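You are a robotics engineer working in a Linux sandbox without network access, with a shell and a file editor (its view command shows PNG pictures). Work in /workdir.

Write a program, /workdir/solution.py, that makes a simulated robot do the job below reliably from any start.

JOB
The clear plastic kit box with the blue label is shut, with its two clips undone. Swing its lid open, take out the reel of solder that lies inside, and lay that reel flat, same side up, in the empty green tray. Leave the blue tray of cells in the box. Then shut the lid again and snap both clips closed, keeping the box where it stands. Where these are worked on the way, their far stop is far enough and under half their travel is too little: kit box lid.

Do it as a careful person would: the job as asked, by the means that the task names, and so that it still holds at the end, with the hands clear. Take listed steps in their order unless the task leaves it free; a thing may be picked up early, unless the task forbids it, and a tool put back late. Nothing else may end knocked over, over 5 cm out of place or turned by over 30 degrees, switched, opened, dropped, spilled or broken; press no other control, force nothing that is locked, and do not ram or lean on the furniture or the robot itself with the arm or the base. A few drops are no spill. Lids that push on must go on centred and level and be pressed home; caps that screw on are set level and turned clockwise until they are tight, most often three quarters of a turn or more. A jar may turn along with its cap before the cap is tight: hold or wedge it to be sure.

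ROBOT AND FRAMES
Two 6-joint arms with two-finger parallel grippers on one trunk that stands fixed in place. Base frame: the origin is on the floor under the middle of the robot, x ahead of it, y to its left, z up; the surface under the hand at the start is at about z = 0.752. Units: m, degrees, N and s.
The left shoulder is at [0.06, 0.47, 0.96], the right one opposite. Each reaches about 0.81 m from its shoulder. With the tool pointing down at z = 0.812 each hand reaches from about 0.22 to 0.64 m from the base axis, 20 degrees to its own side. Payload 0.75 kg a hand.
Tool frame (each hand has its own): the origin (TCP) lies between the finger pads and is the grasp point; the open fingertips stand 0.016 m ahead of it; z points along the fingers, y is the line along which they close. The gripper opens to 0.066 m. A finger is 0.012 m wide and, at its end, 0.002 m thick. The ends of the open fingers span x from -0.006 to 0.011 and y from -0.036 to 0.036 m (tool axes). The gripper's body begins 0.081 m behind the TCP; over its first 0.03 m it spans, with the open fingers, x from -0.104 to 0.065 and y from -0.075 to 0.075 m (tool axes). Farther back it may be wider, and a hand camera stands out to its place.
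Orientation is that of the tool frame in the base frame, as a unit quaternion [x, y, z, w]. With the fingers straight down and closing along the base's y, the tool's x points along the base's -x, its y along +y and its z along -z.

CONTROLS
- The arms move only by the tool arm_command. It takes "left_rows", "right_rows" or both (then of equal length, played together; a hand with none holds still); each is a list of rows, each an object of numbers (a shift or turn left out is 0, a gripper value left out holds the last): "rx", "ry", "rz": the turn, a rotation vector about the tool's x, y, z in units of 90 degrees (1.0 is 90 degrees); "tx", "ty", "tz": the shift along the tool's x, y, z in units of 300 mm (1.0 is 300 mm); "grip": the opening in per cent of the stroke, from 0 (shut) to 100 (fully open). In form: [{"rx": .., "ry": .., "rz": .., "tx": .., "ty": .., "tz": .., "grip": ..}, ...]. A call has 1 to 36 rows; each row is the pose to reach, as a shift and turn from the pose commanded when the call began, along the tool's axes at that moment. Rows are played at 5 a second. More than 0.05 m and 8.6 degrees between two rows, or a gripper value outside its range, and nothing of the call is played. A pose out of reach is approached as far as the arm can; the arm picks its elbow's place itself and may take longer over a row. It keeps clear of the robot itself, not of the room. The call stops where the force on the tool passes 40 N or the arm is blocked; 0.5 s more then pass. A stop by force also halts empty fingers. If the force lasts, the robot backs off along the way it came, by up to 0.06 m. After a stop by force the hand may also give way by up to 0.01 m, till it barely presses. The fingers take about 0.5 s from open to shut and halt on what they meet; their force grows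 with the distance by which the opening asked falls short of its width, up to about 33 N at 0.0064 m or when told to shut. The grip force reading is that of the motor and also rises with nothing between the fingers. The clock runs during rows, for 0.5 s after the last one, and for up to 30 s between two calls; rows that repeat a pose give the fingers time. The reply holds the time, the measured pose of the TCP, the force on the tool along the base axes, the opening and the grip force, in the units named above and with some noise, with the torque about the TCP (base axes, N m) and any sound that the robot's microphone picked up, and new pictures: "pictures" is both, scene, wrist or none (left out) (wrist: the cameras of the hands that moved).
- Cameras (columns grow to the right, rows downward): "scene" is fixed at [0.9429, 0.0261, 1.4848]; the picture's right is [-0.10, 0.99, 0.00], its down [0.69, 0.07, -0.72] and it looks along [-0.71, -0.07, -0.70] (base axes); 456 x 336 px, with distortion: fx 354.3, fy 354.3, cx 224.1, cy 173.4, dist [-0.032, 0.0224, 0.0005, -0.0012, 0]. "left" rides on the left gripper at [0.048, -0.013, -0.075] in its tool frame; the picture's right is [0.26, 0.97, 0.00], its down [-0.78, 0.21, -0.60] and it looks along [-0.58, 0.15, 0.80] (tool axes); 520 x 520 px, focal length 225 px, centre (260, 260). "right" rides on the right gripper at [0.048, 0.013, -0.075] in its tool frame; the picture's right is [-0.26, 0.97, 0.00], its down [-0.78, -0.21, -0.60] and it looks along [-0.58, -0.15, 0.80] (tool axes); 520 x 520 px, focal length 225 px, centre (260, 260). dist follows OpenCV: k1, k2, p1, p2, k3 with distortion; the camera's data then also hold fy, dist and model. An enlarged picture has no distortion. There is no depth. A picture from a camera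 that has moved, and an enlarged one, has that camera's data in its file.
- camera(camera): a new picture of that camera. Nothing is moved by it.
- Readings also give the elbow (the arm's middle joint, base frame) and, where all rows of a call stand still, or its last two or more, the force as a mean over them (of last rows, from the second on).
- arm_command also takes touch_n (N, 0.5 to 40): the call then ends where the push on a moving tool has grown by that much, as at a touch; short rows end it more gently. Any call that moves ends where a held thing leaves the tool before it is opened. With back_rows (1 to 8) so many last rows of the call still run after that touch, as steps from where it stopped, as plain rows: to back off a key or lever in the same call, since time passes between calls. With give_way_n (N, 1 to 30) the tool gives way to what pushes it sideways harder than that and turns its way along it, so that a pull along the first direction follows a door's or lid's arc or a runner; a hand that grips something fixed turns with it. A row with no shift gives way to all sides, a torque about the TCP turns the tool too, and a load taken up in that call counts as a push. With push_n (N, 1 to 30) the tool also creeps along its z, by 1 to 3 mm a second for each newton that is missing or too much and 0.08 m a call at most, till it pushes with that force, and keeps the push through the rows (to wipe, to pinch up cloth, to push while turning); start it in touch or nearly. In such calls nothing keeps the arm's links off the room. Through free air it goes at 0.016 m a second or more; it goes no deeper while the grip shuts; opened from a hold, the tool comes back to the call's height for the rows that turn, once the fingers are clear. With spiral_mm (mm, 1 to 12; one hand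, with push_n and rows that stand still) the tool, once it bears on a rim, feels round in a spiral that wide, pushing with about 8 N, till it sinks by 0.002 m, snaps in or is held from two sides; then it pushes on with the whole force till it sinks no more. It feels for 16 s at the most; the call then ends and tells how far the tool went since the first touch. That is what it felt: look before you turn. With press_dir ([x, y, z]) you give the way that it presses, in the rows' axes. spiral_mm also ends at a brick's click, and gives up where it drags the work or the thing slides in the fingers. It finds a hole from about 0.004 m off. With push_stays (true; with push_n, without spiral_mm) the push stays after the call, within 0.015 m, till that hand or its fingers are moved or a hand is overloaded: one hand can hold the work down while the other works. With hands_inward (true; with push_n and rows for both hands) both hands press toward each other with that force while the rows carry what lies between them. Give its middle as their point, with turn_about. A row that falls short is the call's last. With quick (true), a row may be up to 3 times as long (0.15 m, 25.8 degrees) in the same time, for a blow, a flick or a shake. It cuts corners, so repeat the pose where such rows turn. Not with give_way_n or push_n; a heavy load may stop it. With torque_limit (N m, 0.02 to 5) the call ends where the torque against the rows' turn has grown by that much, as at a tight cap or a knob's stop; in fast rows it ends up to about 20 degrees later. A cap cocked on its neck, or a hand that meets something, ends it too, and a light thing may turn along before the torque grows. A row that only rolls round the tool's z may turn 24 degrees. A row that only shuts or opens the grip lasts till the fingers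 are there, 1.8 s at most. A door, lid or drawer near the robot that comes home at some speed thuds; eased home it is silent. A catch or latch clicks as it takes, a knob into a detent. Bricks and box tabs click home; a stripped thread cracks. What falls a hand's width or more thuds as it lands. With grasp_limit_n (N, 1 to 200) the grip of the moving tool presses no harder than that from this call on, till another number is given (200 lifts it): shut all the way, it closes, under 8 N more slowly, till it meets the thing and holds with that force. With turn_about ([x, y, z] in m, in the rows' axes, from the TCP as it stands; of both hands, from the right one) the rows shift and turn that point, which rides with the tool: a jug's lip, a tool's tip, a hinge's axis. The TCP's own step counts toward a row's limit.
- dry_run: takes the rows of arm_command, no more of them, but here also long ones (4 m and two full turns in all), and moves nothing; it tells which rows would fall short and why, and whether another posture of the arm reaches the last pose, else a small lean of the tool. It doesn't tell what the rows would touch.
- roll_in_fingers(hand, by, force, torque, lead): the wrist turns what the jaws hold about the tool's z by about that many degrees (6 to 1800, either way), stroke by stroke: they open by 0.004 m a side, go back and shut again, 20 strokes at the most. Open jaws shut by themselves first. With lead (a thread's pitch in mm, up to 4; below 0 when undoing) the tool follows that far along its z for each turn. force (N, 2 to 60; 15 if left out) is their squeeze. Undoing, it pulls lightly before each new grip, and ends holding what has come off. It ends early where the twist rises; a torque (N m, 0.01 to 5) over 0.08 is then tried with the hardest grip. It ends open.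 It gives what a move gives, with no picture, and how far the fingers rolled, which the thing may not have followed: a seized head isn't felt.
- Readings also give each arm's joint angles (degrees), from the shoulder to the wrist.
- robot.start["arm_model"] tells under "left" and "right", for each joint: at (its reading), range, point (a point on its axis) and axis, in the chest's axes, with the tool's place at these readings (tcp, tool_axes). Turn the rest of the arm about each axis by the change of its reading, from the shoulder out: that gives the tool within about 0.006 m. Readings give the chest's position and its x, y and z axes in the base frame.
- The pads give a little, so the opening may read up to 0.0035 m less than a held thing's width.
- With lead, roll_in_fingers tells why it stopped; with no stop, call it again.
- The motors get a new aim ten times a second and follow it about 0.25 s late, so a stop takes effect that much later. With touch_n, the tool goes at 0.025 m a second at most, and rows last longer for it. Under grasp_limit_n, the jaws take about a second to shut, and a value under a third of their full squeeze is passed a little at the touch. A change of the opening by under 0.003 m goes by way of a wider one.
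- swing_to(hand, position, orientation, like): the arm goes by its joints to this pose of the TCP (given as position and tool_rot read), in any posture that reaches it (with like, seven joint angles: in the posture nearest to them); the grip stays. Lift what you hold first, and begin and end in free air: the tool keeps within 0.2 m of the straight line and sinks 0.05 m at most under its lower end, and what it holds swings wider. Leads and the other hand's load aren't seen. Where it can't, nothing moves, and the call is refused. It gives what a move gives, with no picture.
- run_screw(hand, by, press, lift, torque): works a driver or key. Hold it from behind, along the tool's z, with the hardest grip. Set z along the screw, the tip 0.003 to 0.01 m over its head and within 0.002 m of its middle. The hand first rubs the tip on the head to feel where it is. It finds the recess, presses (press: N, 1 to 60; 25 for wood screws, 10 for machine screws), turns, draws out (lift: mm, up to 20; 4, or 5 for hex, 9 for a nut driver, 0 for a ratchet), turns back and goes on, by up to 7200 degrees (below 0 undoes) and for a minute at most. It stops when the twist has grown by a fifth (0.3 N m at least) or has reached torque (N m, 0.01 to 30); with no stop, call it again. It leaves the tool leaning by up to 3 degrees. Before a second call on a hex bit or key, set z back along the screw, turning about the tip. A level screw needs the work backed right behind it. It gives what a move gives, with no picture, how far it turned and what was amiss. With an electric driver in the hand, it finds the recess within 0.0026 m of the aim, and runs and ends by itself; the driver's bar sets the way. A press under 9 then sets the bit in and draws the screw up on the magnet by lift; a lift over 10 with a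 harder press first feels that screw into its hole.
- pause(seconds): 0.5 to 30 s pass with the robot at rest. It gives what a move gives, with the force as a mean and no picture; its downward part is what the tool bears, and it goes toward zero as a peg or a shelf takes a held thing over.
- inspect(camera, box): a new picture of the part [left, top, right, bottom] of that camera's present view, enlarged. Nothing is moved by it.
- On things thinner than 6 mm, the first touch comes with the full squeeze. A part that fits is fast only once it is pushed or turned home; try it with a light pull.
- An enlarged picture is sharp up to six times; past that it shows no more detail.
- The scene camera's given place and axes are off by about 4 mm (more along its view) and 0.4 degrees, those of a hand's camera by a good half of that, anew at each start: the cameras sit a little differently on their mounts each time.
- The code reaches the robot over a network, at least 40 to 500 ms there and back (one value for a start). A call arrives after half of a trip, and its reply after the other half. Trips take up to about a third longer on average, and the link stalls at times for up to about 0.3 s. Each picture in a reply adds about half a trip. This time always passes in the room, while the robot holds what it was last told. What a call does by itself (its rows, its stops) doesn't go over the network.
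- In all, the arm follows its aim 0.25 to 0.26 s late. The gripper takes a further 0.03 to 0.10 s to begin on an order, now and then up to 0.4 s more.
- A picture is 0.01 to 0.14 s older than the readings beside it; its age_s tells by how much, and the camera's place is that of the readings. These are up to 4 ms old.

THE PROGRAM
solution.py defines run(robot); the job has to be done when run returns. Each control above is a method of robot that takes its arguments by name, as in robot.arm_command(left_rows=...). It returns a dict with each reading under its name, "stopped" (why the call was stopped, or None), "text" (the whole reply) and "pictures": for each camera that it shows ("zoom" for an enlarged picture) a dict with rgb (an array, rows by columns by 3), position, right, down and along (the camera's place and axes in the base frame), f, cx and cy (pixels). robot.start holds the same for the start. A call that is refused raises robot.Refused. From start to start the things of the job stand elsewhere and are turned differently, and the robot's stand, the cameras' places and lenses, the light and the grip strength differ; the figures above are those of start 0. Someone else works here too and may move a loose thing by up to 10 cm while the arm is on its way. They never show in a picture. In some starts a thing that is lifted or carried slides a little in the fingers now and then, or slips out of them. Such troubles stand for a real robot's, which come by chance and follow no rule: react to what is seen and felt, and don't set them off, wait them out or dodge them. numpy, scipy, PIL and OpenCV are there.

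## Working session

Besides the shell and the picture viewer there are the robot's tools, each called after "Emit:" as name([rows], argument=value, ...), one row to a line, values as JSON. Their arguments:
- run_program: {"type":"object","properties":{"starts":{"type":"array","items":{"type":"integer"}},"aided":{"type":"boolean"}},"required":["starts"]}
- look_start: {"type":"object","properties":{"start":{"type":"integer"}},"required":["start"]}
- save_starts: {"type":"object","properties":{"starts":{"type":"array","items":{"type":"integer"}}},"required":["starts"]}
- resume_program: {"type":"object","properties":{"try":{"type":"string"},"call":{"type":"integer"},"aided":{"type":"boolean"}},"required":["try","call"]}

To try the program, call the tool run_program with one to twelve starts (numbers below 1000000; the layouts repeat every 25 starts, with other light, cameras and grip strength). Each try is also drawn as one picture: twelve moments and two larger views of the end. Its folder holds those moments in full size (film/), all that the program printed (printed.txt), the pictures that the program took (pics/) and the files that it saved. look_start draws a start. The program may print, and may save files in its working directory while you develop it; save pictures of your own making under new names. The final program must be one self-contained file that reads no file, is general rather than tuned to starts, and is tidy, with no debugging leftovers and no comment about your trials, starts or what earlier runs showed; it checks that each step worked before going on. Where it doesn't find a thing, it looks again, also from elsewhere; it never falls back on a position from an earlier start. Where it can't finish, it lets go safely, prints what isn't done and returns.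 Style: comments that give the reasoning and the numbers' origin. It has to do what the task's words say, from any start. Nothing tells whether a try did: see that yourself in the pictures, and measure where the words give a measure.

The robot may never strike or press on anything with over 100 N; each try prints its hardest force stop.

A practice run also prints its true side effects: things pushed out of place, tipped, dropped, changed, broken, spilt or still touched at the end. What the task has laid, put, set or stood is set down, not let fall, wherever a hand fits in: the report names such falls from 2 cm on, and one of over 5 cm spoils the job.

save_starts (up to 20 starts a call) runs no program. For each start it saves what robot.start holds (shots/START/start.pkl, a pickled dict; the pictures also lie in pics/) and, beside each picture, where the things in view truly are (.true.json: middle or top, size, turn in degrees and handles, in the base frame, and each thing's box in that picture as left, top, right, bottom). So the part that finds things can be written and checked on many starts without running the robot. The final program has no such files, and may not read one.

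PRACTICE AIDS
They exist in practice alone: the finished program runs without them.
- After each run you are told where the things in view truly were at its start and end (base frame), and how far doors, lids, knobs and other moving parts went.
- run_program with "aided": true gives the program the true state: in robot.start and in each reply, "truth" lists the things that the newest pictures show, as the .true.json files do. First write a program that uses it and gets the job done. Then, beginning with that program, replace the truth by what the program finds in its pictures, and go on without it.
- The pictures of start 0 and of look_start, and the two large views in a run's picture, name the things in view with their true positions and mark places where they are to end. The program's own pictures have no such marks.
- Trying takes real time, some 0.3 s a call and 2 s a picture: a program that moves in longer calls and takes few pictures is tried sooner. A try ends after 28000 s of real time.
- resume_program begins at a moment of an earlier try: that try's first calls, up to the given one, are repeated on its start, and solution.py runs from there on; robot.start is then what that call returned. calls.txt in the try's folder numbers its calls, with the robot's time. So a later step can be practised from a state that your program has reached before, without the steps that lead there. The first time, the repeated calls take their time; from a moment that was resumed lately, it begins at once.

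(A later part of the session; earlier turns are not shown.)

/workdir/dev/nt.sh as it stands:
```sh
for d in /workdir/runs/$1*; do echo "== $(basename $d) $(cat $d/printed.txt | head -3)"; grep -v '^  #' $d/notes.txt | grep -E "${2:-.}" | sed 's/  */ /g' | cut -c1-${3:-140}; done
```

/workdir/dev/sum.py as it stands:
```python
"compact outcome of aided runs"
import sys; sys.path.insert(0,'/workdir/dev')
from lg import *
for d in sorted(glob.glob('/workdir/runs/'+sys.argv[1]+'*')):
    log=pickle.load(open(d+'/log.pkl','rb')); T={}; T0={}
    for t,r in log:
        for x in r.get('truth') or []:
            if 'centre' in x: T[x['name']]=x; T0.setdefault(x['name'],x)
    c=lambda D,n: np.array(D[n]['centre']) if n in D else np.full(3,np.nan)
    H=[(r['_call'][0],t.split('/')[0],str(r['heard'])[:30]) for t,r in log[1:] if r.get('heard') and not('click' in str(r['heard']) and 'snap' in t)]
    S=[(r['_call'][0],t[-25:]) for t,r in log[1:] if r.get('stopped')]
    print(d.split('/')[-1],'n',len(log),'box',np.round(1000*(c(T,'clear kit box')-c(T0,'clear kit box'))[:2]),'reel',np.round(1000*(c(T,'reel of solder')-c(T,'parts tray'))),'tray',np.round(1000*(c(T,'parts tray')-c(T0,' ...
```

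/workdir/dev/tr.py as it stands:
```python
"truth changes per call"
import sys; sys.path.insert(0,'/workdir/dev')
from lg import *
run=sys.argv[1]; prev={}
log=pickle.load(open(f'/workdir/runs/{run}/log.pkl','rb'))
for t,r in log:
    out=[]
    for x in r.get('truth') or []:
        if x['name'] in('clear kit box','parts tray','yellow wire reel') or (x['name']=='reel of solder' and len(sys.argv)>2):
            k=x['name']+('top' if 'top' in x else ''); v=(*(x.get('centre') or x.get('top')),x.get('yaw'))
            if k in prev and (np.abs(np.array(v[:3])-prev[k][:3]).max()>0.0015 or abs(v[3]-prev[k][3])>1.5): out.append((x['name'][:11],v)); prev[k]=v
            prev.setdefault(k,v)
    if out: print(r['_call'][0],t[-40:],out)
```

```bash
cd /workdir && python3 dev/sum.py 035; python3 dev/y3.py '035*'; sh dev/nt.sh 035 'OUT' | grep OUT | tr '\n' ' '
```

```text
035_start31 n 117 box [ 0. -2.] reel [-2.  3.  3.] tray [0. 0.] [-0.0, -0.0, -0.0] [] [] 
035_start32 n 111 box [0. 0.] reel [ 0. -1.  3.] tray [0. 0.] [-0.0, -0.0, 0.1] [] [] 
035_start33 n 117 box [ 0. -1.] reel [ 0. -1.  3.] tray [0. 0.] [-0.0, 0.0, 0.1] [] [] 
035_start34 n 111 box [0. 0.] reel [2. 0. 3.] tray [0. 0.] [-0.0, 0.0, 0.1] [] [] 
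035_start35 n 110 box [0. 1.] reel [ 1. -3.  3.] tray [0. 0.] [-0.0, -0.0, 0.0] [] [] 
035_start36 n 115 box [0. 0.] reel [-1. -1.  3.] tray [0. 0.] [-0.0, -0.0, 0.1] [] [] 
035_start37 n 109 box [ 1. -2.] reel [ 8. -2.  3.] tray [0. 0.] [-0.0, -0.0, -0.0] [] [] 
035_start38 n 132 box [-1. -1.] reel [-3. -3.  3.] tray [0. 0.] [-0.0, 0.0, 0.1] [] [(48, 'move_reel/pick/move')] 
035_start31  top -47 -88.9 8 (-48 -88.0 -21: 13) (-48 -85.4 -23: 0)
035_start31  top 48 -88.0 10 (48 -84.7 -16: 0)
035_start32  top -47 -89.9 9 (-44 -87.1 -19: 0)
035_start32  top 45 -88.7 9 (46 -89.6 -24: 0)
035_start33  top -48 -88.4 9 (-45 -89.6 -22: 0)
035_start33  top 47 -88.9 10 (47 -89.3 -22: 13) (47 -84.9 -21: 0)
035_start34  top -47 -90.1 9 (-50 -88.8 -22: 0)
035_start34  top 45 -87.6 9 (43 -90.2 -24: 0)
035_start35  top -45 -88.4 10 (-47 -85.6 -16: 1) (-47 -84.5 -16: 0)
035_start35  top 46 -87.9 10 (49 -88.5 -21: 0)
035_start36  top -46 -88.3 10 (-47 -86.7 -17: 0)
035_start36  top 48 -89.3 11 (48 -88.2 -19: 0)
035_start37  top -47 -88.7 10 (-48 -86.5 -16: 0)
035_start37  top 45 -89.1 9 (50 -85.9 -15: 0)
035_start38  top -47 -90.0 9 (-48 -89.2 -22: 0)
035_start38  top 45 -88.0 9 (45 -90.0 -22: 0)
OUT [6.75 6.5 ] OUT [6.75 6.5 ] OUT [6.75 6.75] OUT [6.75 6.5 ] OUT [6.75 6.5 ] OUT [6.75 6.75] OUT [6.5 6.75] OUT [6.5 6.75] 
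```

```bash
cd /workdir && sed -n '/#4[5-9] /,/#7[0-9] /p' runs/035_start38/notes.txt | cut -c1-200; python3 dev/tr.py 035_start38 r
```

```text
  #46 move_reel/pick/settle/move r t 60.1 n 7 [0.4666, -0.0528, 0.7796] F [-10.3, -11.4, 5.9] gap 0.0661 q [ 77 -29  38  58] [181.5, 80.0, 80.0]
  #47 move_reel/pick/set_gap r t 61.6 n 1 [0.4682, -0.0527, 0.7795] F [-9.1, -11.5, 4.5] gap 0.0477 q [ 77 -30  38  59] [181.5, 80.0, 80.0]
  #48 move_reel/pick/move r t 64.0 n 6 [0.4646, -0.0563, 0.8215] F [5.1, 7.7, 1.1] gap 0.0 q [ 78 -26  42  56] [181.5, 80.0, 80.0]
! 48 move_reel/pick/move  stopped in row 6 (right hand): the held thing left the tool; the commanded pose is now the
> 48 pick right -> False
   T lid 181.5 [80.0, 80.0] box [0.425, -0.042] 0.0 reel [0.462, -0.067, 0.766] 1
  #50 move_reel/move r t 65.4 n 3 [0.4644, -0.0558, 0.8505] F [3.2, 3.1, -7.0] gap 0.0662 q [ 76 -24  46  53] [181.5, 80.0, 80.0]
  #51 move_reel/park/move r t 68.0 n 10 [0.4276, -0.2599, 0.9804] F [14.0, 2.3, -2.2] gap 0.0662 q [106  51  67 -12] [181.5, 80.0, 80.0]
> 53 register scene -> Tray [ 0.6048 -0.1025] 84.6
  #54 move_reel/survey/move r t 71.2 n 10 [0.529, -0.132, 0.8615] F [-12.9, -11.4, 0.4] gap 0.0662 q [ 80 -15  40  31] [181.5, 80.0, 80.0]
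  surprise r [ 1.  1. -0.] [ 0.5 -0.1 -0.4] {'loose': False}
> 56 register r[[ 4.6 -3.5 -1. ] [ 0.7  0.1  0.1 -0.3 -1.3 -0.6]] -> Tray [ 0.6048 -0.1025] 84.6
> 57 register scene -> Tray [ 0.6047 -0.1025] 84.6
  #58 move_reel/look_for_reel/move r t 75.0 n 6 [0.4082, -0.075, 0.8922] F [9.3, 11.7, -5.5] gap 0.0662 q [ 90 -28  46  59] [181.5, 80.0, 80.0]
> 60 find_reel right -> Reel [ 0.4664 -0.0677  0.7759] tilt 1.4
  #61 move_reel/pick/move r t 77.3 n 2 [0.423, -0.0777, 0.8704] F [-9.2, -11.9, 3.0] gap 0.0662 q [ 89 -30  44  65] [181.5, 80.0, 80.0]
> 63 find_reel right -> Reel [ 0.4665 -0.067   0.776 ] tilt 1.5
  #64 move_reel/pick/move r t 80.1 n 4 [0.4494, -0.0758, 0.8149] F [-9.6, -10.9, 4.5] gap 0.0662 q [ 85 -32  40  66] [181.5, 80.0, 80.0]
> 66 find_reel right -> Reel [ 0.4663 -0.0669  0.7768] tilt 1.0
  #67 move_reel/pick/settle/move r t 83.3 n 6 [0.4687, -0.0701, 0.7796] F [-10.0, -11.2, 5.9] gap 0.0662 q [ 80 -32  38  66] [181.5, 80.0, 80.0]
  #68 move_reel/pick/set_gap r t 84.8 n 1 [0.4705, -0.0689, 0.7797] F [-1.1, 1.2, 5.3] gap 0.048 q [ 80 -32  38  65] [181.5, 80.0, 80.0]
  #69 move_reel/pick/move r t 86.6 n 6 [0.4677, -0.0753, 0.82] F [-0.3, 0.2, -10.4] gap 0.048 q [ 80 -29  43  62] [181.5, 80.0, 80.0]
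> 69 pick right -> True
   T lid 181.5 [80.0, 80.0] box [0.425, -0.042] 0.0 reel [0.46, -0.072, 0.807] 1
  #71 move_reel/lay/move r t 89.0 n 8 [0.5804, -0.1131, 0.8312] F [-18.0, -12.5, 0.7] gap 0.048 q [ 63 -12  43  26] [181.5, 80.0, 80.0]
48 move_reel/pick/move [('reel of sol', (0.462, -0.067, 0.766, -86.0))]
68 move_reel/pick/set_gap [('reel of sol', (0.463, -0.065, 0.766, -85.0))]
69 move_reel/pick/move [('reel of sol', (0.46, -0.072, 0.807, -87.0))]
71 move_reel/lay/move [('reel of sol', (0.575, -0.111, 0.819, -76.0))]
73 move_reel/lay/settle/move [('reel of sol', (0.599, -0.106, 0.805, -76.0))]
74 move_reel/lay/settle/move [('reel of sol', (0.601, -0.105, 0.806, -76.0))]
75 move_reel/lay/release/move [('reel of sol', (0.598, -0.106, 0.767, -76.0))]
```

```bash
cd /workdir; ls; wc -l src/*.py; cat mk.sh; cat src/10_geom.py src/20_cam.py
```

```text
dev
mk.sh
pics
runs
shots
solution.py
src
start0
   53 src/10_geom.py
  143 src/20_cam.py
  211 src/30_hand.py
  280 src/40_box.py
  445 src/50_job.py
 1132 total
cd /workdir; cat src/*.py dev/rec.py > solution.py; python -m pyflakes solution.py 2>/dev/null; python -c "import ast;ast.parse(open('solution.py').read())"
import copy

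import cv2
import numpy as np
from scipy.ndimage import gaussian_filter, map_coordinates
from scipy.optimize import least_squares
from scipy.spatial.transform import Rotation

UP = np.array([0.0, 0.0, 1.0])
DESK = 0.752
FINGERS_DOWN = np.diag([-1.0, 1.0, -1.0])


class Trouble(Exception):
    """A step can't be finished; the text says what was seen."""


# ---------------------------------------------------------------- geometry

def turn(axes, *degrees):
    return Rotation.from_euler(axes, degrees if len(axes) > 1 else degrees[0], degrees=True).as_matrix()


def spin(vector):
    return Rotation.from_rotvec(vector).as_matrix()


def spin_between(a, b):
    """Rotation vector, in a's axes, that takes orientation a to b."""
    return Rotation.from_matrix(a.T @ b).as_rotvec()


def nearest_rotation(m):
    u, _, v = np.linalg.svd(m)
    return u @ v


def aim(heading, lean):
    """Tool axes with the fingers leaning from straight down toward a heading, closing level."""
    return turn("ZY", heading, -lean) @ FINGERS_DOWN


def tipped(normal):
    """The least turn that takes straight up to this direction."""
    axis = np.cross(UP, normal)
    sine = max(np.linalg.norm(axis), 1e-12)
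    return spin(axis * np.arctan2(sine, normal[2]) / sine)


def ahead_of(axes):
    """The level direction toward which a tool leans."""
    return np.r_[axes[:2, 2], 0] / np.linalg.norm(axes[:2, 2])


# ---------------------------------------------------------------- pictures

class View:
    """A picture with the best known place and axes of its camera."""

    def __init__(self, picture, place=None, axes=None):
        self.rgb = np.asarray(picture["rgb"], np.float32)
        self.size = np.array(self.rgb.shape[1::-1])
        self.f = picture["f"]
        # Array indices count from the middle of the first pixel.
        self.centre = np.array([picture["cx"], picture["cy"]]) - 0.5
        self.radial = picture.get("dist", (0.0, 0.0))[:2]
        if place is None:
            place = np.array(picture["position"], float)
            axes = nearest_rotation(np.column_stack([picture[k] for k in ("right", "down", "along")]))
        self.place, self.axes = place, axes

    def stretch(self, xy):
        r2 = np.minimum((xy ** 2).sum(-1, keepdims=True), 2.0)
        return 1 + self.radial[0] * r2 + self.radial[1] * r2 ** 2

    def pixels(self, points):
        seen = (np.asarray(points) - self.place) @ self.axes
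        xy = seen[..., :2] / np.maximum(seen[..., 2:], 1e-3)
        return self.centre + self.f * xy * self.stretch(xy)

    def on_level(self, pixels, z):
        """Where the rays through these pixels meet the level plane at height z."""
        xy = (np.asarray(pixels, float) - self.centre) / self.f
        xy = xy / self.stretch(xy / self.stretch(xy))
        rays = np.concatenate([xy, np.ones_like(xy[..., :1])], -1) @ self.axes.T
        return self.place + rays * (z - self.place[2]) / np.minimum(rays[..., 2:], -1e-3)

    def holds(self, pixels, margin=2):
        return np.all((pixels >= margin) & (pixels <= self.size - 1 - margin), -1)

    def brightness(self):
        """Logarithmic, so that an edge is as strong in dim light as in bright."""
        return gaussian_filter(np.log(self.rgb.max(2) + 12), 0.6)


def sample(channel, pixels):
    return map_coordinates(channel, [pixels[..., 1], pixels[..., 0]], order=1, mode="nearest")


def find_edges(channel, pixels, normals, reach):
    """The steepest rise along each normal within reach: its pixel and its rise per pixel."""
    steps = np.arange(-reach - 0.5, reach + 0.51, 0.5)
    values = sample(channel, pixels[:, None] + steps[None, :, None] * normals[:, None])
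    rise = values[:, 2:] - values[:, :-2]
    best = np.clip(rise.argmax(1), 1, rise.shape[1] - 2)
    before, peak, after = (rise[np.arange(len(best)), best + k] for k in (-1, 0, 1))
    between = np.clip((before - after) / np.minimum(before - 2 * peak + after, -1e-6), -2, 2)
    return pixels + (steps[best + 1] + 0.25 * between)[:, None] * normals, peak


def fit_edges(project, start, spread, stages, steady=None):
    """Fit a model's outline to the edges in a picture.

    project(x) gives the outline's pixels for the unknowns x, and the pixels of points a little
    farther along it; the picture's channel rises to the right of that direction. spread is how
    far each unknown is expected to lie from steady (by default, from start). Each stage is
    (reach in pixels, finder), where finder(pixels, normals, reach) gives edges and weights.
    Returns x and, for each point of the outline, whether an edge was found right on it.
    """
    x = np.array(start, float)
    steady = x.copy() if steady is None else steady
    for reach, finder in stages:
        pixels, ahead = project(x)
        along = ahead - pixels
        along /= np.maximum(np.linalg.norm(along, axis=1, keepdims=True), 1e-9)
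        normals = np.column_stack([-along[:, 1], along[:, 0]])
        edges, weights = finder(pixels, normals, reach)
        scatter = max(0.3, reach / 5)

        def misses(x):
            return ((project(x)[0] - edges) * normals).sum(1)

        def costs(x):
            # Cauchy's loss: a stray edge pulls hardly at all. The prior stays quadratic.
            miss = misses(x) / scatter
            return np.r_[weights * np.sign(miss) * np.sqrt(np.log1p(miss ** 2)), (x - steady) / spread]

        x = least_squares(costs, x, x_scale=spread, max_nfev=15).x
    return x, (weights > 0.3) & (np.abs(misses(x)) < 1.0)


def outline(corners, count, closed=True, inset=0.1):
    """Points along a polygon's sides, clear of its corners, and points 1 mm farther on."""
    corners = np.asarray(corners, float)
    ends = np.roll(corners, -1, 0)
    points, ahead = [], []
    for a, b in list(zip(corners, ends))[:None if closed else -1]:
        points.append(a + (b - a) * np.linspace(inset, 1 - inset, count)[:, None])
        ahead.append(points[-1] + 0.001 * (b - a) / np.linalg.norm(b - a))
    return np.stack([np.vstack(points), np.vstack(ahead)])


class Eye:
    """A camera on a carrier whose pose is read with an error; shift and twist are what is known of it."""

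    def __init__(self, robot, name, doubt):
        self.robot, self.name = robot, name
        self.doubt = np.repeat(doubt, 3)    # how far place (m) and axes (rad) may be off
        self.shift = np.zeros(3)            # the true place less the one that is read
        self.twist = np.eye(3)              # the true axes in those that are read

    @property
    def place(self):
        return self.read_place + self.shift

    @property
    def axes(self):
        return self.read_axes @ self.twist

    def view_of(self, picture):
        return View(picture, self.place + self.axes @ self.mount[0], self.axes @ self.mount[1])

    def look(self, at=None, room=0.12):
        """A new picture; with points at, enlarged to the part round them.

        room is the share of the whole picture that is added for the errors of the pose.
        """
        if at is None:
            return self.view_of(self.robot.camera(camera=self.name)["pictures"][self.name])
        whole = self.view_of(self.robot.start["pictures"][self.name])
        pixels = np.clip(whole.pixels(at), 0, whole.size)
        middle = (pixels.min(0) + pixels.max(0)) / 2
        # Past six times there is no more detail.
        share = np.clip((np.ptp(pixels, axis=0) / whole.size).max() + room, 1 / 6, 0.98)
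        corner = np.clip(middle - share * whole.size / 2, 0, (1 - share) * whole.size)
        box = [int(v) for v in np.r_[corner, corner + share * whole.size]]
        return self.view_of(self.robot.inspect(camera=self.name, box=box)["pictures"]["zoom"])


class Scene(Eye):
    def __init__(self, robot):
        # The task gives this camera's errors as 4 mm, more along its view. Its 0.4 degrees are left
        # as they are: they shift all that it sees alike, and the hands correct themselves to that.
        super().__init__(robot, "scene", (0.015, 0.001))
        view = View(robot.start["pictures"]["scene"])
        self.read_place, self.read_axes, self.mount = view.place, view.axes, (np.zeros(3), np.eye(3))
```

```bash
cd /workdir; cat src/30_hand.py
```

```text
# ---------------------------------------------------------------- a hand

# Shoulder to elbow, elbow to wrist and wrist to TCP, as in robot.start["arm_model"].
UPPER_ARM, FOREARM, WRIST = 0.3059, 0.300, 0.200
STRAIGHT_WRIST = np.array([[0.0, 0.0, 1.0], [0.0, 1.0, 0.0], [-1.0, 0.0, 0.0]])

# Friction makes each joint rest this far behind its command when it last moved up or down
# (waist, shoulder, elbow and the three of the wrist). At the shoulder that is some 2 cm of height.
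LAG_RISING = np.radians([0.15, 0.72, 0.42, 0.25, 0.27, 0.27])
LAG_FALLING = np.radians([-0.20, -1.30, -0.60, -0.25, -0.27, -0.27])

# How far each joint's zero may be off (the task's 2 to 6 degrees lie mostly in the wrist), and
# how far the shoulder may stand from where the scene camera has it.
JOINT_DOUBT = np.r_[np.radians([1.2, 0.6, 0.8, 3.5, 3.0, 3.5]), 0.015, 0.015, 0.008]

# A finger's outline as the hand's camera sees it, in tool axes with y from the finger's pad:
# the outer edge on the camera's side, the end, and the inner edge on the far side.
FINGER_EDGES = np.array([[[14.47, 13.48, -12.0], [9.45, 3.50, 12.0]],
                         [[6.50, 0.03, 15.03], [2.00, 0.03, 15.08]],
                         [[-1.68, 0.22, 12.0], [-20.49, 5.37, -40.0]]]) / 1000
# The middle of a fingertip's end, in the same axes.
FINGERTIP = np.array([0.004, 0.0, 0.015])
FULL_GAP = 0.066


class Hand(Eye):
    """One arm. Poses that go in and out are true ones, as far as its camera has told them."""

    def __init__(self, robot, name):
        # The task gives the readings' errors as some millimetres and 2 to 6 degrees. The scene
        # camera's own error, about a centimetre at the desk, adds to the shift.
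        super().__init__(robot, name, (0.015, 0.06))
        self.side = 1.0 if name == "left" else -1.0
        self.shoulder = (np.array(robot.start["chest position"], float)
                         + robot.start["arm_model"][name]["point"][1])
        self.lag, self.zeros = np.zeros(6), np.zeros(6)
        self.sightings = []                 # joints as read, with the true place and axes
        self.read(robot.start)
        stated = View(robot.start["pictures"][name])
        self.stated_mount = ((stated.place - self.read_place) @ self.read_axes, self.read_axes.T @ stated.axes)
        self.mount = self.stated_mount

    def read(self, reply):
        self.reply = reply
        self.joints = self.joints_for(np.array(reply[self.name + "_position"], float),
                                      Rotation.from_quat(reply[self.name + "_tool_rot"]).as_matrix())
        self.read_place, self.read_axes = self.pose_for(self.joints + self.zeros)
        self.gap = reply[self.name + "_finger_gap"]

    # -- kinematics

    def pose_for(self, joints):
        upper = Rotation.from_euler("ZY", joints[:2]).as_matrix()
        fore = Rotation.from_euler("ZY", [joints[0], joints[1] + joints[2]]).as_matrix()
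        axes = fore @ Rotation.from_euler("XYX", joints[3:]).as_matrix() @ STRAIGHT_WRIST
        return self.shoulder + UPPER_ARM * upper[:, 0] + FOREARM * fore[:, 0] + WRIST * axes[:, 2], axes

    def joints_for(self, place, axes):
        wrist = place - WRIST * axes[:, 2] - self.shoulder
        span = np.linalg.norm(wrist)
        elbow = np.arccos(np.clip((span ** 2 - UPPER_ARM ** 2 - FOREARM ** 2) / (2 * UPPER_ARM * FOREARM), -1, 1))
        waist = np.arctan2(wrist[1], wrist[0])
        lift = -np.arcsin(wrist[2] / span) - np.arctan2(FOREARM * np.sin(elbow), UPPER_ARM + FOREARM * np.cos(elbow))
        fore = Rotation.from_euler("ZY", [waist, lift + elbow]).as_matrix()
        return np.r_[waist, lift, elbow, Rotation.from_matrix(fore.T @ axes @ STRAIGHT_WRIST.T).as_euler("XYX")]

    def learn(self, sightings):
        """Find the joints' zeros that explain these sightings, and go by the last one.

        A hand's error changes by centimetres from one posture to another; its joints' errors don't.
        """
        self.sightings = sightings

        def costs(x):
            # A sighting is good to about 2.5 mm and 0.3 degrees.
            misses = [x / JOINT_DOUBT]
            for joints, place, axes in sightings:
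                model = self.pose_for(joints + x[:6])
                misses += [(model[0] + x[6:] - place) / 0.0025, spin_between(model[1], axes) / 0.005]
            return np.concatenate(misses)

        self.zeros = least_squares(costs, np.zeros(9), x_scale=JOINT_DOUBT).x[:6]
        self.go_by(sightings[-1] if sightings else (self.joints, *self.pose_for(self.joints)))

    def go_by(self, sighting):
        """Set shift and twist so that the arm's model is exact at this sighting."""
        joints, place, axes = sighting
        model = self.pose_for(joints + self.zeros)
        self.shift, self.twist = place - model[0], model[1].T @ axes
        self.read(self.reply)

    def ease(self, place, axes):
        """Degrees to spare before the elbow is nearly stretched or the wrist so straight that it locks."""
        joints = np.degrees(self.joints_for(place - self.shift, axes @ self.twist.T) - self.zeros)
        return min(joints[2] - 25, 150 - joints[2], joints[4] - 12, 120 - joints[4])

    # -- motion

    def move(self, *poses, step=0.03, grip=None, pressing=False):
        """Go through poses (place, axes) in straight lines, step metres a row.

        pressing says that the last pose lies inside something, so that the arm is meant to end short of it.
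        """
        held = self.holds_reel()
        # With the arm far out, the joints' friction alone can read as 40 N; such a stop is no obstacle.
        for _ in range(4):
            self.play(poses, step, grip, pressing)
            if not self.reply["stopped"] or pressing or (held and not self.holds_reel()):
                return self.reply
            poses = poses[int(np.argmin([np.linalg.norm(place - self.place) for place, _ in poses])):]
            step = min(step, 0.01)
        raise Trouble(f"the {self.name} arm is blocked")

    def play(self, poses, step, grip, pressing):
        """Send the rows of a move. Each joint's command leads by its lag, so that the tool keeps to the line."""
        start = self.joints
        origin, frame = self.pose_for(start + self.lag)
        track = [start]
        place, axes = self.read_place, self.read_axes
        for goal, goal_axes in poses:
            goal, goal_axes = goal - self.shift, goal_axes @ self.twist.T
            swing = spin_between(axes, goal_axes)
            # 4 rad for each metre keeps the turn of a row within the same share of its limit.
            count = int(max(1, np.ceil(np.linalg.norm(goal - place) / step), np.ceil(np.linalg.norm(swing) / min(0.11, 6 * step))))
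            for share in np.arange(1, count + 1) / count:
                track.append(self.joints_for(place + (goal - place) * share, axes @ spin(swing * share)) - self.zeros)
            place, axes = goal, goal_axes
        track = np.array(track)
        lags, rest = [], start
        lag = np.clip(self.lag, LAG_FALLING, LAG_RISING)
        for joints in track[1:]:
            moving = np.abs(joints - rest) > np.radians(0.04)
            lag = np.where(moving, np.where(joints > rest, LAG_RISING, LAG_FALLING), lag)
            rest = np.where(moving, joints, rest)
            lags.append(lag)
        # The first row only takes up the slack; else the joints would set off one after another.
        commands = track + np.array(lags[:1] + lags)
        # A call takes 36 rows, each counted from the pose commanded when the call began.
        for part in np.array_split(commands, int(np.ceil(len(commands) / 36))):
            rows = []
            for command in part:
                place, axes = self.pose_for(command)
                values = np.r_[(place - origin) @ frame / 0.3, spin_between(frame, axes) / (np.pi / 2)]
                rows.append(dict(zip(("tx", "ty", "tz", "rx", "ry", "rz"), map(float, values))))
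                if grip is not None:
                    rows[-1]["grip"] = float(100 * grip / FULL_GAP)
            self.read(self.robot.arm_command(**{self.name + "_rows": rows}))
            origin, frame = place, axes
            if self.reply["stopped"]:
                # A stop makes the measured pose the commanded one.
                self.lag = np.zeros(6)
                return
        self.lag = commands[-1] - self.joints
        if not pressing:
            moved = np.abs(self.joints - start) > np.radians(0.5)
            self.lag = np.where(moved, lag, np.clip(self.lag, LAG_FALLING, LAG_RISING))

    def settle(self, place, axes, step=0.03):
        """Go to a pose, and correct what is left over unless that is too little to move the joints."""
        self.move((place, axes), step=step)
        for _ in range(2):
            if np.linalg.norm(self.place - place) > 0.002:
                self.move((place, axes), step=0.01)

    def set_gap(self, gap):
        for _ in range(3):
            self.read(self.robot.arm_command(**{self.name + "_rows": [{"grip": float(100 * gap / FULL_GAP)}]}))
            if not self.reply["stopped"]:
                return
            self.lag = np.zeros(6)

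    def holds_reel(self):
        # The reel is 52 mm wide, and the pads give by up to 3.5 mm.
        return 0.04 < self.gap < 0.056

    # -- the hand's camera

    def look(self, at=None, room=0.12):
        # The pause lets the arm come to rest and gives the readings that go with the picture.
        self.read(self.robot.pause(seconds=0.5))
        return super().look(at, room)

    def finger_outline(self, gap):
        sides = []
        for sign in (-1, 1):
            for edge, count in zip((FINGER_EDGES + [0, gap / 2, 0]) * [1, sign, 1], (12, 4, 14)):
                sides.append(outline(edge[::sign], count, closed=False, inset=0))
        return np.concatenate(sides, 1)

    def calibrate(self):
        """Find how the camera sits on the hand from the open fingers, dark against any ground."""
        views = [View(reply["pictures"][self.name]) for reply in (self.robot.start, self.robot.camera(camera=self.name))]
        channels = [view.brightness() for view in views]
        points = self.finger_outline(FULL_GAP)
        view = views[0]

        def project(x):
            view.place, view.axes = self.stated_mount[0] + x[:3], spin(x[3:]) @ self.stated_mount[1]
            return np.tile(view.pixels(points), (1, len(views), 1))

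        def finder(pixels, normals, reach):
            found = [find_edges(*part, reach) for part in
                     zip(channels, np.split(pixels, len(views)), np.split(normals, len(views)))]
            edges, rise = (np.concatenate(part) for part in zip(*found))
            return edges, np.clip(rise / 0.3, 0, 1)

        # The task gives the mount's errors as some 2.5 mm and 0.25 degrees.
        x, _ = fit_edges(project, np.zeros(6), np.array([0.003] * 3 + [0.004] * 3),
                         [(reach, finder) for reach in (18, 14, 9, 5, 3, 3)])
        self.mount = (self.stated_mount[0] + x[:3], spin(x[3:]) @ self.stated_mount[1])
```

```bash
cd /workdir; cat src/40_box.py
```

```text
# ---------------------------------------------------------------- the box and the tray

def rectangle(length, width):
    return np.array([[-1, -1, 0], [1, -1, 0], [1, 1, 0], [-1, 1, 0]]) * [length / 2, width / 2, 0]


def patches(mask):
    """The convex outlines of a mask's largest patches."""
    found, _ = cv2.findContours(mask.astype(np.uint8), cv2.RETR_EXTERNAL, cv2.CHAIN_APPROX_NONE)
    return [cv2.convexHull(p)[:, 0] for p in sorted(found, key=cv2.contourArea, reverse=True)[:8]
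            if cv2.contourArea(p) > 40]


def whiteness(view):
    return gaussian_filter(np.log(view.rgb.min(2) + 12), 1.0)


def colours(view):
    return np.moveaxis(cv2.GaussianBlur(view.rgb, (0, 0), 0.8), 2, 0)


class Thing:
    """Something level and rectangular that is known by its colour."""

    def __init__(self, place, yaw):
        self.place, self.yaw = np.array([place[0], place[1], self.HEIGHT]), yaw

    def at(self, points):
        return self.place + np.asarray(points, float) @ turn("z", self.yaw).T

    def local(self, points):
        return (points - self.place) @ turn("z", self.yaw)

    def moved(self, x):
        other = copy.copy(self)
        other.place, other.yaw = self.place + [x[0], x[1], 0], self.yaw + np.degrees(x[2])
        return other


# The box's own frame: the origin is the middle of the label on the shut lid, x runs along the
# hinge and y from the clips to the hinge. Sizes are measured in enlarged pictures.
HINGE = np.array([0.0, 0.0825, -0.0075])
BOX_SIDES = (0.188, 0.166)
CLIP_X = 0.047


class Box(Thing):
    """The lid is clear, so its blue label is what the cameras go by."""

    HEIGHT, SIDES = DESK + 0.0405, (0.094, 0.0508)

    def edges(self, camera):
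        return self.at(outline(rectangle(*self.SIDES), 24))

    def tint(self, view):
        """The pixels of the thing's colour, a channel that rises out of it, and where its rim may lie."""
        red, green, blue = colours(view)
        # The label's blueness is 0.4 from above and half that at a glance; the lid's stays under 0.05.
        blueness = (blue - red) / (blue + red + 40)
        mask = (blueness > np.clip(0.45 * np.percentile(blueness, 99), 0.1, 0.2)) & (blue > green)
        # Beside a true edge of the label lies the whitish lid, not a dark finger.
        ink = np.percentile(red[mask], 30) if mask.any() else 0
        return mask, red - blue, red > 1.5 * ink + 10

    def undone_clips(self, eye):
        """The x of each clip that stands out from the box's front; None if they aren't both seen."""
        # Rays across the front: through each clip, which is 17 mm wide, at the height of its lip when
        # shut, and to either side of it at the height of the lid's rim.
        clips = np.array([-CLIP_X, CLIP_X])
        xs = clips[:, None] + [[[-0.004, -0.002, 0.002, 0.004]], [[-0.016, -0.013, 0.013, 0.016]]]
        ys = np.arange(-0.102, -0.074, 0.00025)
        zs = np.reshape([-0.014, -0.006], (2, 1, 1, 1))
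        points = self.at(np.stack(np.broadcast_arrays(xs[..., None], ys, zs), -1))
        view = eye.look(at=points.reshape(-1, 3))
        pixels = view.pixels(points)
        white = sample(whiteness(view), pixels).mean(2)
        # The plastic is over twice as white as the desk or its mat; its edge is where half of the rise is made.
        ground, lid = np.median(white[..., :16], -1), np.median(white[..., -12:], -1)
        if not view.holds(pixels).all() or (lid - ground).min() < 0.3:
            return None
        on, beside = ys[(white > (ground + lid)[..., None] / 2).argmax(-1)]
        _OUT[:]=[beside - on]
        # A shut clip stands out by 6.7 mm, and by 0.2 mm more for each degree that it is open.
        return clips[beside - on > 0.0083]


_OUT=[]
class OpenBox(Box):
    """With the lid laid back, to its stop at some 182 degrees, the label shows its pale back."""

    SIDES = (0.096, 0.0525)

    def edges(self, camera):
        points = outline(rectangle(*self.SIDES)[::-1], 24)
        return self.at((points - HINGE) @ turn("x", -182).T + HINGE)

    def tint(self, view):
        red, _, blue = colours(view)
        blueness = (blue - red) / (blue + red + 40)
        milky = np.minimum(red, blue) > 0.6 * np.percentile(np.minimum(red, blue), 90)
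        # The back is bluer than the lid round it by 0.06. The lid's thin rim may be as blue, and is wiped out.
        mask = milky & (blueness > np.median(blueness[milky]) + 0.03)
        return cv2.morphologyEx(mask.astype(np.uint8), cv2.MORPH_OPEN, np.ones((5, 5))), -300 * blueness, milky


class Tray(Thing):
    """The green tray; its own frame begins in the middle of its rim."""

    HEIGHT, SIDES = DESK + 0.0225, (0.1305, 0.0905)

    def edges(self, camera):
        # Where a wall's outside faces the camera, the green ends at its foot, else at its rim.
        rim = self.at(outline(rectangle(*self.SIDES), 24, inset=0.13))
        facing = ((camera - rim[0]) * np.cross(rim[1] - rim[0], UP)).sum(1) > 0
        return rim - facing[:, None] * (self.HEIGHT - DESK) * UP

    def tint(self, view):
        red, green, blue = colours(view)
        greenness = (green - np.maximum(red, blue)) / (green + 20)
        return greenness > 0.1, -100 * greenness, greenness < 0.1


def centre_of(patch):
    moments = cv2.moments(patch)
    return np.array([moments["m10"], moments["m01"]]) / moments["m00"]


def edge_stages(view, patch, channel, beside):
    """Edge finders for a coloured patch: first on its filled outline, which hides any print, then finely."""
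    filled = np.ones(channel.shape, np.float32)
    cv2.fillConvexPoly(filled, patch, 0.0)

    def finder(image, least):
        def find(pixels, normals, reach):
            edges, rise = find_edges(image, pixels, normals, reach)
            outside = sample(beside.astype(np.float32), edges + 3 * normals) > 0.5
            return edges, 1.0 * ((rise > least) & outside & view.holds(edges, 3))
        return find

    coarse, fine = finder(gaussian_filter(filled, 1.0), 0.1), finder(channel, 1.5)
    size = np.sqrt(cv2.contourArea(patch))
    return [(max(3, size * share), coarse) for share in (0.4, 0.25, 0.12, 0.05)] + [(3, fine), (2.5, fine)]


def register(eye, thing, loose, again=False, sides=3):
    """Lay a thing's outline on an enlarged picture of it, and correct a hand's pose by it.

    A loose thing is itself shifted and turned to fit; else all of the difference is the eye's.
    again says that the hand was already corrected near this place, which leaves a quarter of its doubt.
    So many sides of the thing must show. Returns the thing where it was seen, or None.
    """
    unsure = isinstance(eye, Hand) and not again
    # Twice a hand's doubt, seen from 15 cm, is a sixth of its picture to either side.
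    view = eye.look(at=thing.edges(eye.place)[0], room=0.33 if unsure else 0.12)
    camera = view.place

    def project(x):
        axes = eye.read_axes @ spin(x[6:])
        view.place, view.axes = eye.read_place + x[3:6] + axes @ eye.mount[0], axes @ eye.mount[1]
        return view.pixels(thing.moved(x).edges(camera))

    known = np.r_[0, 0, 0, eye.shift, spin_between(np.eye(3), eye.twist)]
    spread = np.r_[[0.05, 0.05, 0.3] if loose else [1e-5] * 3, eye.doubt / (4 if again else 1)]
    # Three sides place a thing of known size, but it takes all four to tell a camera's slant as well.
    sides = 4 if unsure else sides
    pixels = project(known)[0]
    expected = cv2.convexHull(np.clip(pixels, 0, view.size - 1).astype(np.float32))
    mask, channel, beside = thing.tint(view)
    for patch in patches(mask)[:2]:
        if not 0.3 < cv2.contourArea(patch) / (cv2.contourArea(expected) + 1) < 3:
            continue
        # Begin with the likeliest change that lays the outline's middle on the patch's.
        middle = pixels.mean(0) + centre_of(patch) - centre_of(expected)
        start = least_squares(lambda x: np.r_[project(x)[0].mean(0) - middle, (x - known) / spread],
                              known, x_scale=spread).x
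        x, hits = fit_edges(project, start, spread, edge_stages(view, patch, channel, beside), known)
        shares = np.sort(hits.reshape(4, -1).mean(1))[-sides:]
        # A fit that needs over 3.5 times the eye's doubt belongs to something else, or the thing has moved.
        if shares[0] >= 0.25 and shares.mean() >= 0.5 and np.all(np.abs(x - known)[3:] < 3.5 * spread[3:]):
            if isinstance(eye, Hand):
                eye.shift, eye.twist = x[3:6], spin(x[6:])
                if not loose:
                    eye.learn(eye.sightings + [(eye.joints, eye.place, eye.axes)])
            else:
                # So small a thing tells little of a far camera's pose: keep only its place in the picture.
                project(x)
                seen = thing.moved(x).edges(camera)[0].mean(0)
                pixel = view.pixels(seen)
                project(known)
                x[:2] += (view.on_level(pixel, seen[2]) - seen)[:2]
            return thing.moved(x)
    return None


def find(kind, eye):
    """Look all over an eye's picture for a patch of the right colour and size, then look closely."""
    view = eye.look()
    for patch in patches(kind((0, 0), 0).tint(view)[0]):
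        middle, sides, yaw = cv2.minAreaRect(view.on_level(patch, kind.HEIGHT)[:, :2].astype(np.float32))
        sizes = np.sort(sides)[::-1] / kind.SIDES
        # Up to a third may be hidden, and the tray's walls add to its outline.
        if np.all((sizes > 0.65) & (sizes < 1.7)) and np.hypot(*middle) < 1.0:
            yaw = (yaw + (0 if sides[0] > sides[1] else 90) + 90) % 180 - 90
            thing = register(eye, kind(middle, yaw), loose=True)
            if thing:
                return thing
    return None


# ---------------------------------------------------------------- the reel

REEL_RADIUS = 0.026
# The reel is 26 mm high, and both the box and the tray have floors of 1 to 2 mm.
REEL_TOP = DESK + 0.0275


class Reel:
    """The middle of the reel's upper flange, a white disc, and the way it faces."""

    def __init__(self, top, normal=UP):
        self.top, self.normal = top, normal

    @property
    def tilt(self):
        return np.degrees(np.arccos(min(1.0, self.normal[2])))

    def rim(self):
        angles = -np.linspace(0, 2 * np.pi, 72, endpoint=False) - np.array([[0.0], [0.02]])
        circle = REEL_RADIUS * np.stack([np.cos(angles), np.sin(angles), 0 * angles], -1)
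        return self.top + circle @ tipped(self.normal).T


def white_discs(view, near, reach):
    """Middles of bright level discs of the reel's size round a place, the clearest first."""
    steps = np.arange(-reach - 0.03, reach + 0.03, 0.001)
    grid = near + np.stack(np.meshgrid(steps, steps, [0.0]), -1)[:, :, 0]
    pixels = view.pixels(grid)
    slopes = np.array(np.gradient(gaussian_filter(sample(whiteness(view), pixels), 1.3)))
    # Only the direction of a slope counts, once it stands out of the grain (2 % a millimetre).
    slopes *= view.holds(pixels) / np.maximum(np.hypot(*slopes), 0.02)
    offsets = np.mgrid[-30:31, -30:31]
    distance = np.hypot(*offsets) + 1e-9
    ring = np.abs(distance - 1000 * REEL_RADIUS) < 2
    score = sum(cv2.filter2D(slope, -1, -offset / distance * ring / ring.sum(), borderType=cv2.BORDER_CONSTANT)
                for slope, offset in zip(slopes, offsets))
    peaks = (score == cv2.dilate(score, np.ones((21, 21)))) & (score > 0.35)
    return grid[peaks][np.argsort(-score[peaks])[:4]]


def fit_reel(view, guess):
    """The reel near a guess; the flange's ellipse gives its distance and its slant. None if it isn't there."""
    channel = whiteness(view)

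    def reel_for(x):
        return Reel(guess.top + x[:3], spin([x[3], x[4], 0]) @ guess.normal)

    def finder(pixels, normals, reach):
        edges, rise = find_edges(channel, pixels, normals, reach)
        return edges, 1.0 * ((rise > 0.015) & view.holds(edges, 3))

    size = np.ptp(view.pixels(guess.rim()[0]), axis=0).mean()
    x, hits = fit_edges(lambda x: view.pixels(reel_for(x).rim()), np.zeros(5), np.array([0.01] * 3 + [0.15] * 2),
                        [(max(3, size * share), finder) for share in (0.12, 0.08, 0.05, 0.03, 0.02, 0.015)])
    return reel_for(x) if hits.mean() > 0.5 else None


def find_reel(eye, near, reach, box):
    """The reel, lying within reach of a place."""
    near = np.array([near[0], near[1], REEL_TOP])
    view = eye.look(at=near + rectangle(2 * reach + 0.06, 2 * reach + 0.06))
    for top in white_discs(view, near, reach):
        # What shows through the open lid lay there before.
        x, y, _ = box.local(top)
        reel = None if abs(x) < BOX_SIDES[0] / 2 and 0 < y - HINGE[1] < BOX_SIDES[1] else fit_reel(view, Reel(top))
        # A disc of another size seems to lie at another height.
        if reel and abs(reel.top[2] - REEL_TOP) < 0.015:
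            return reel
    return None
```

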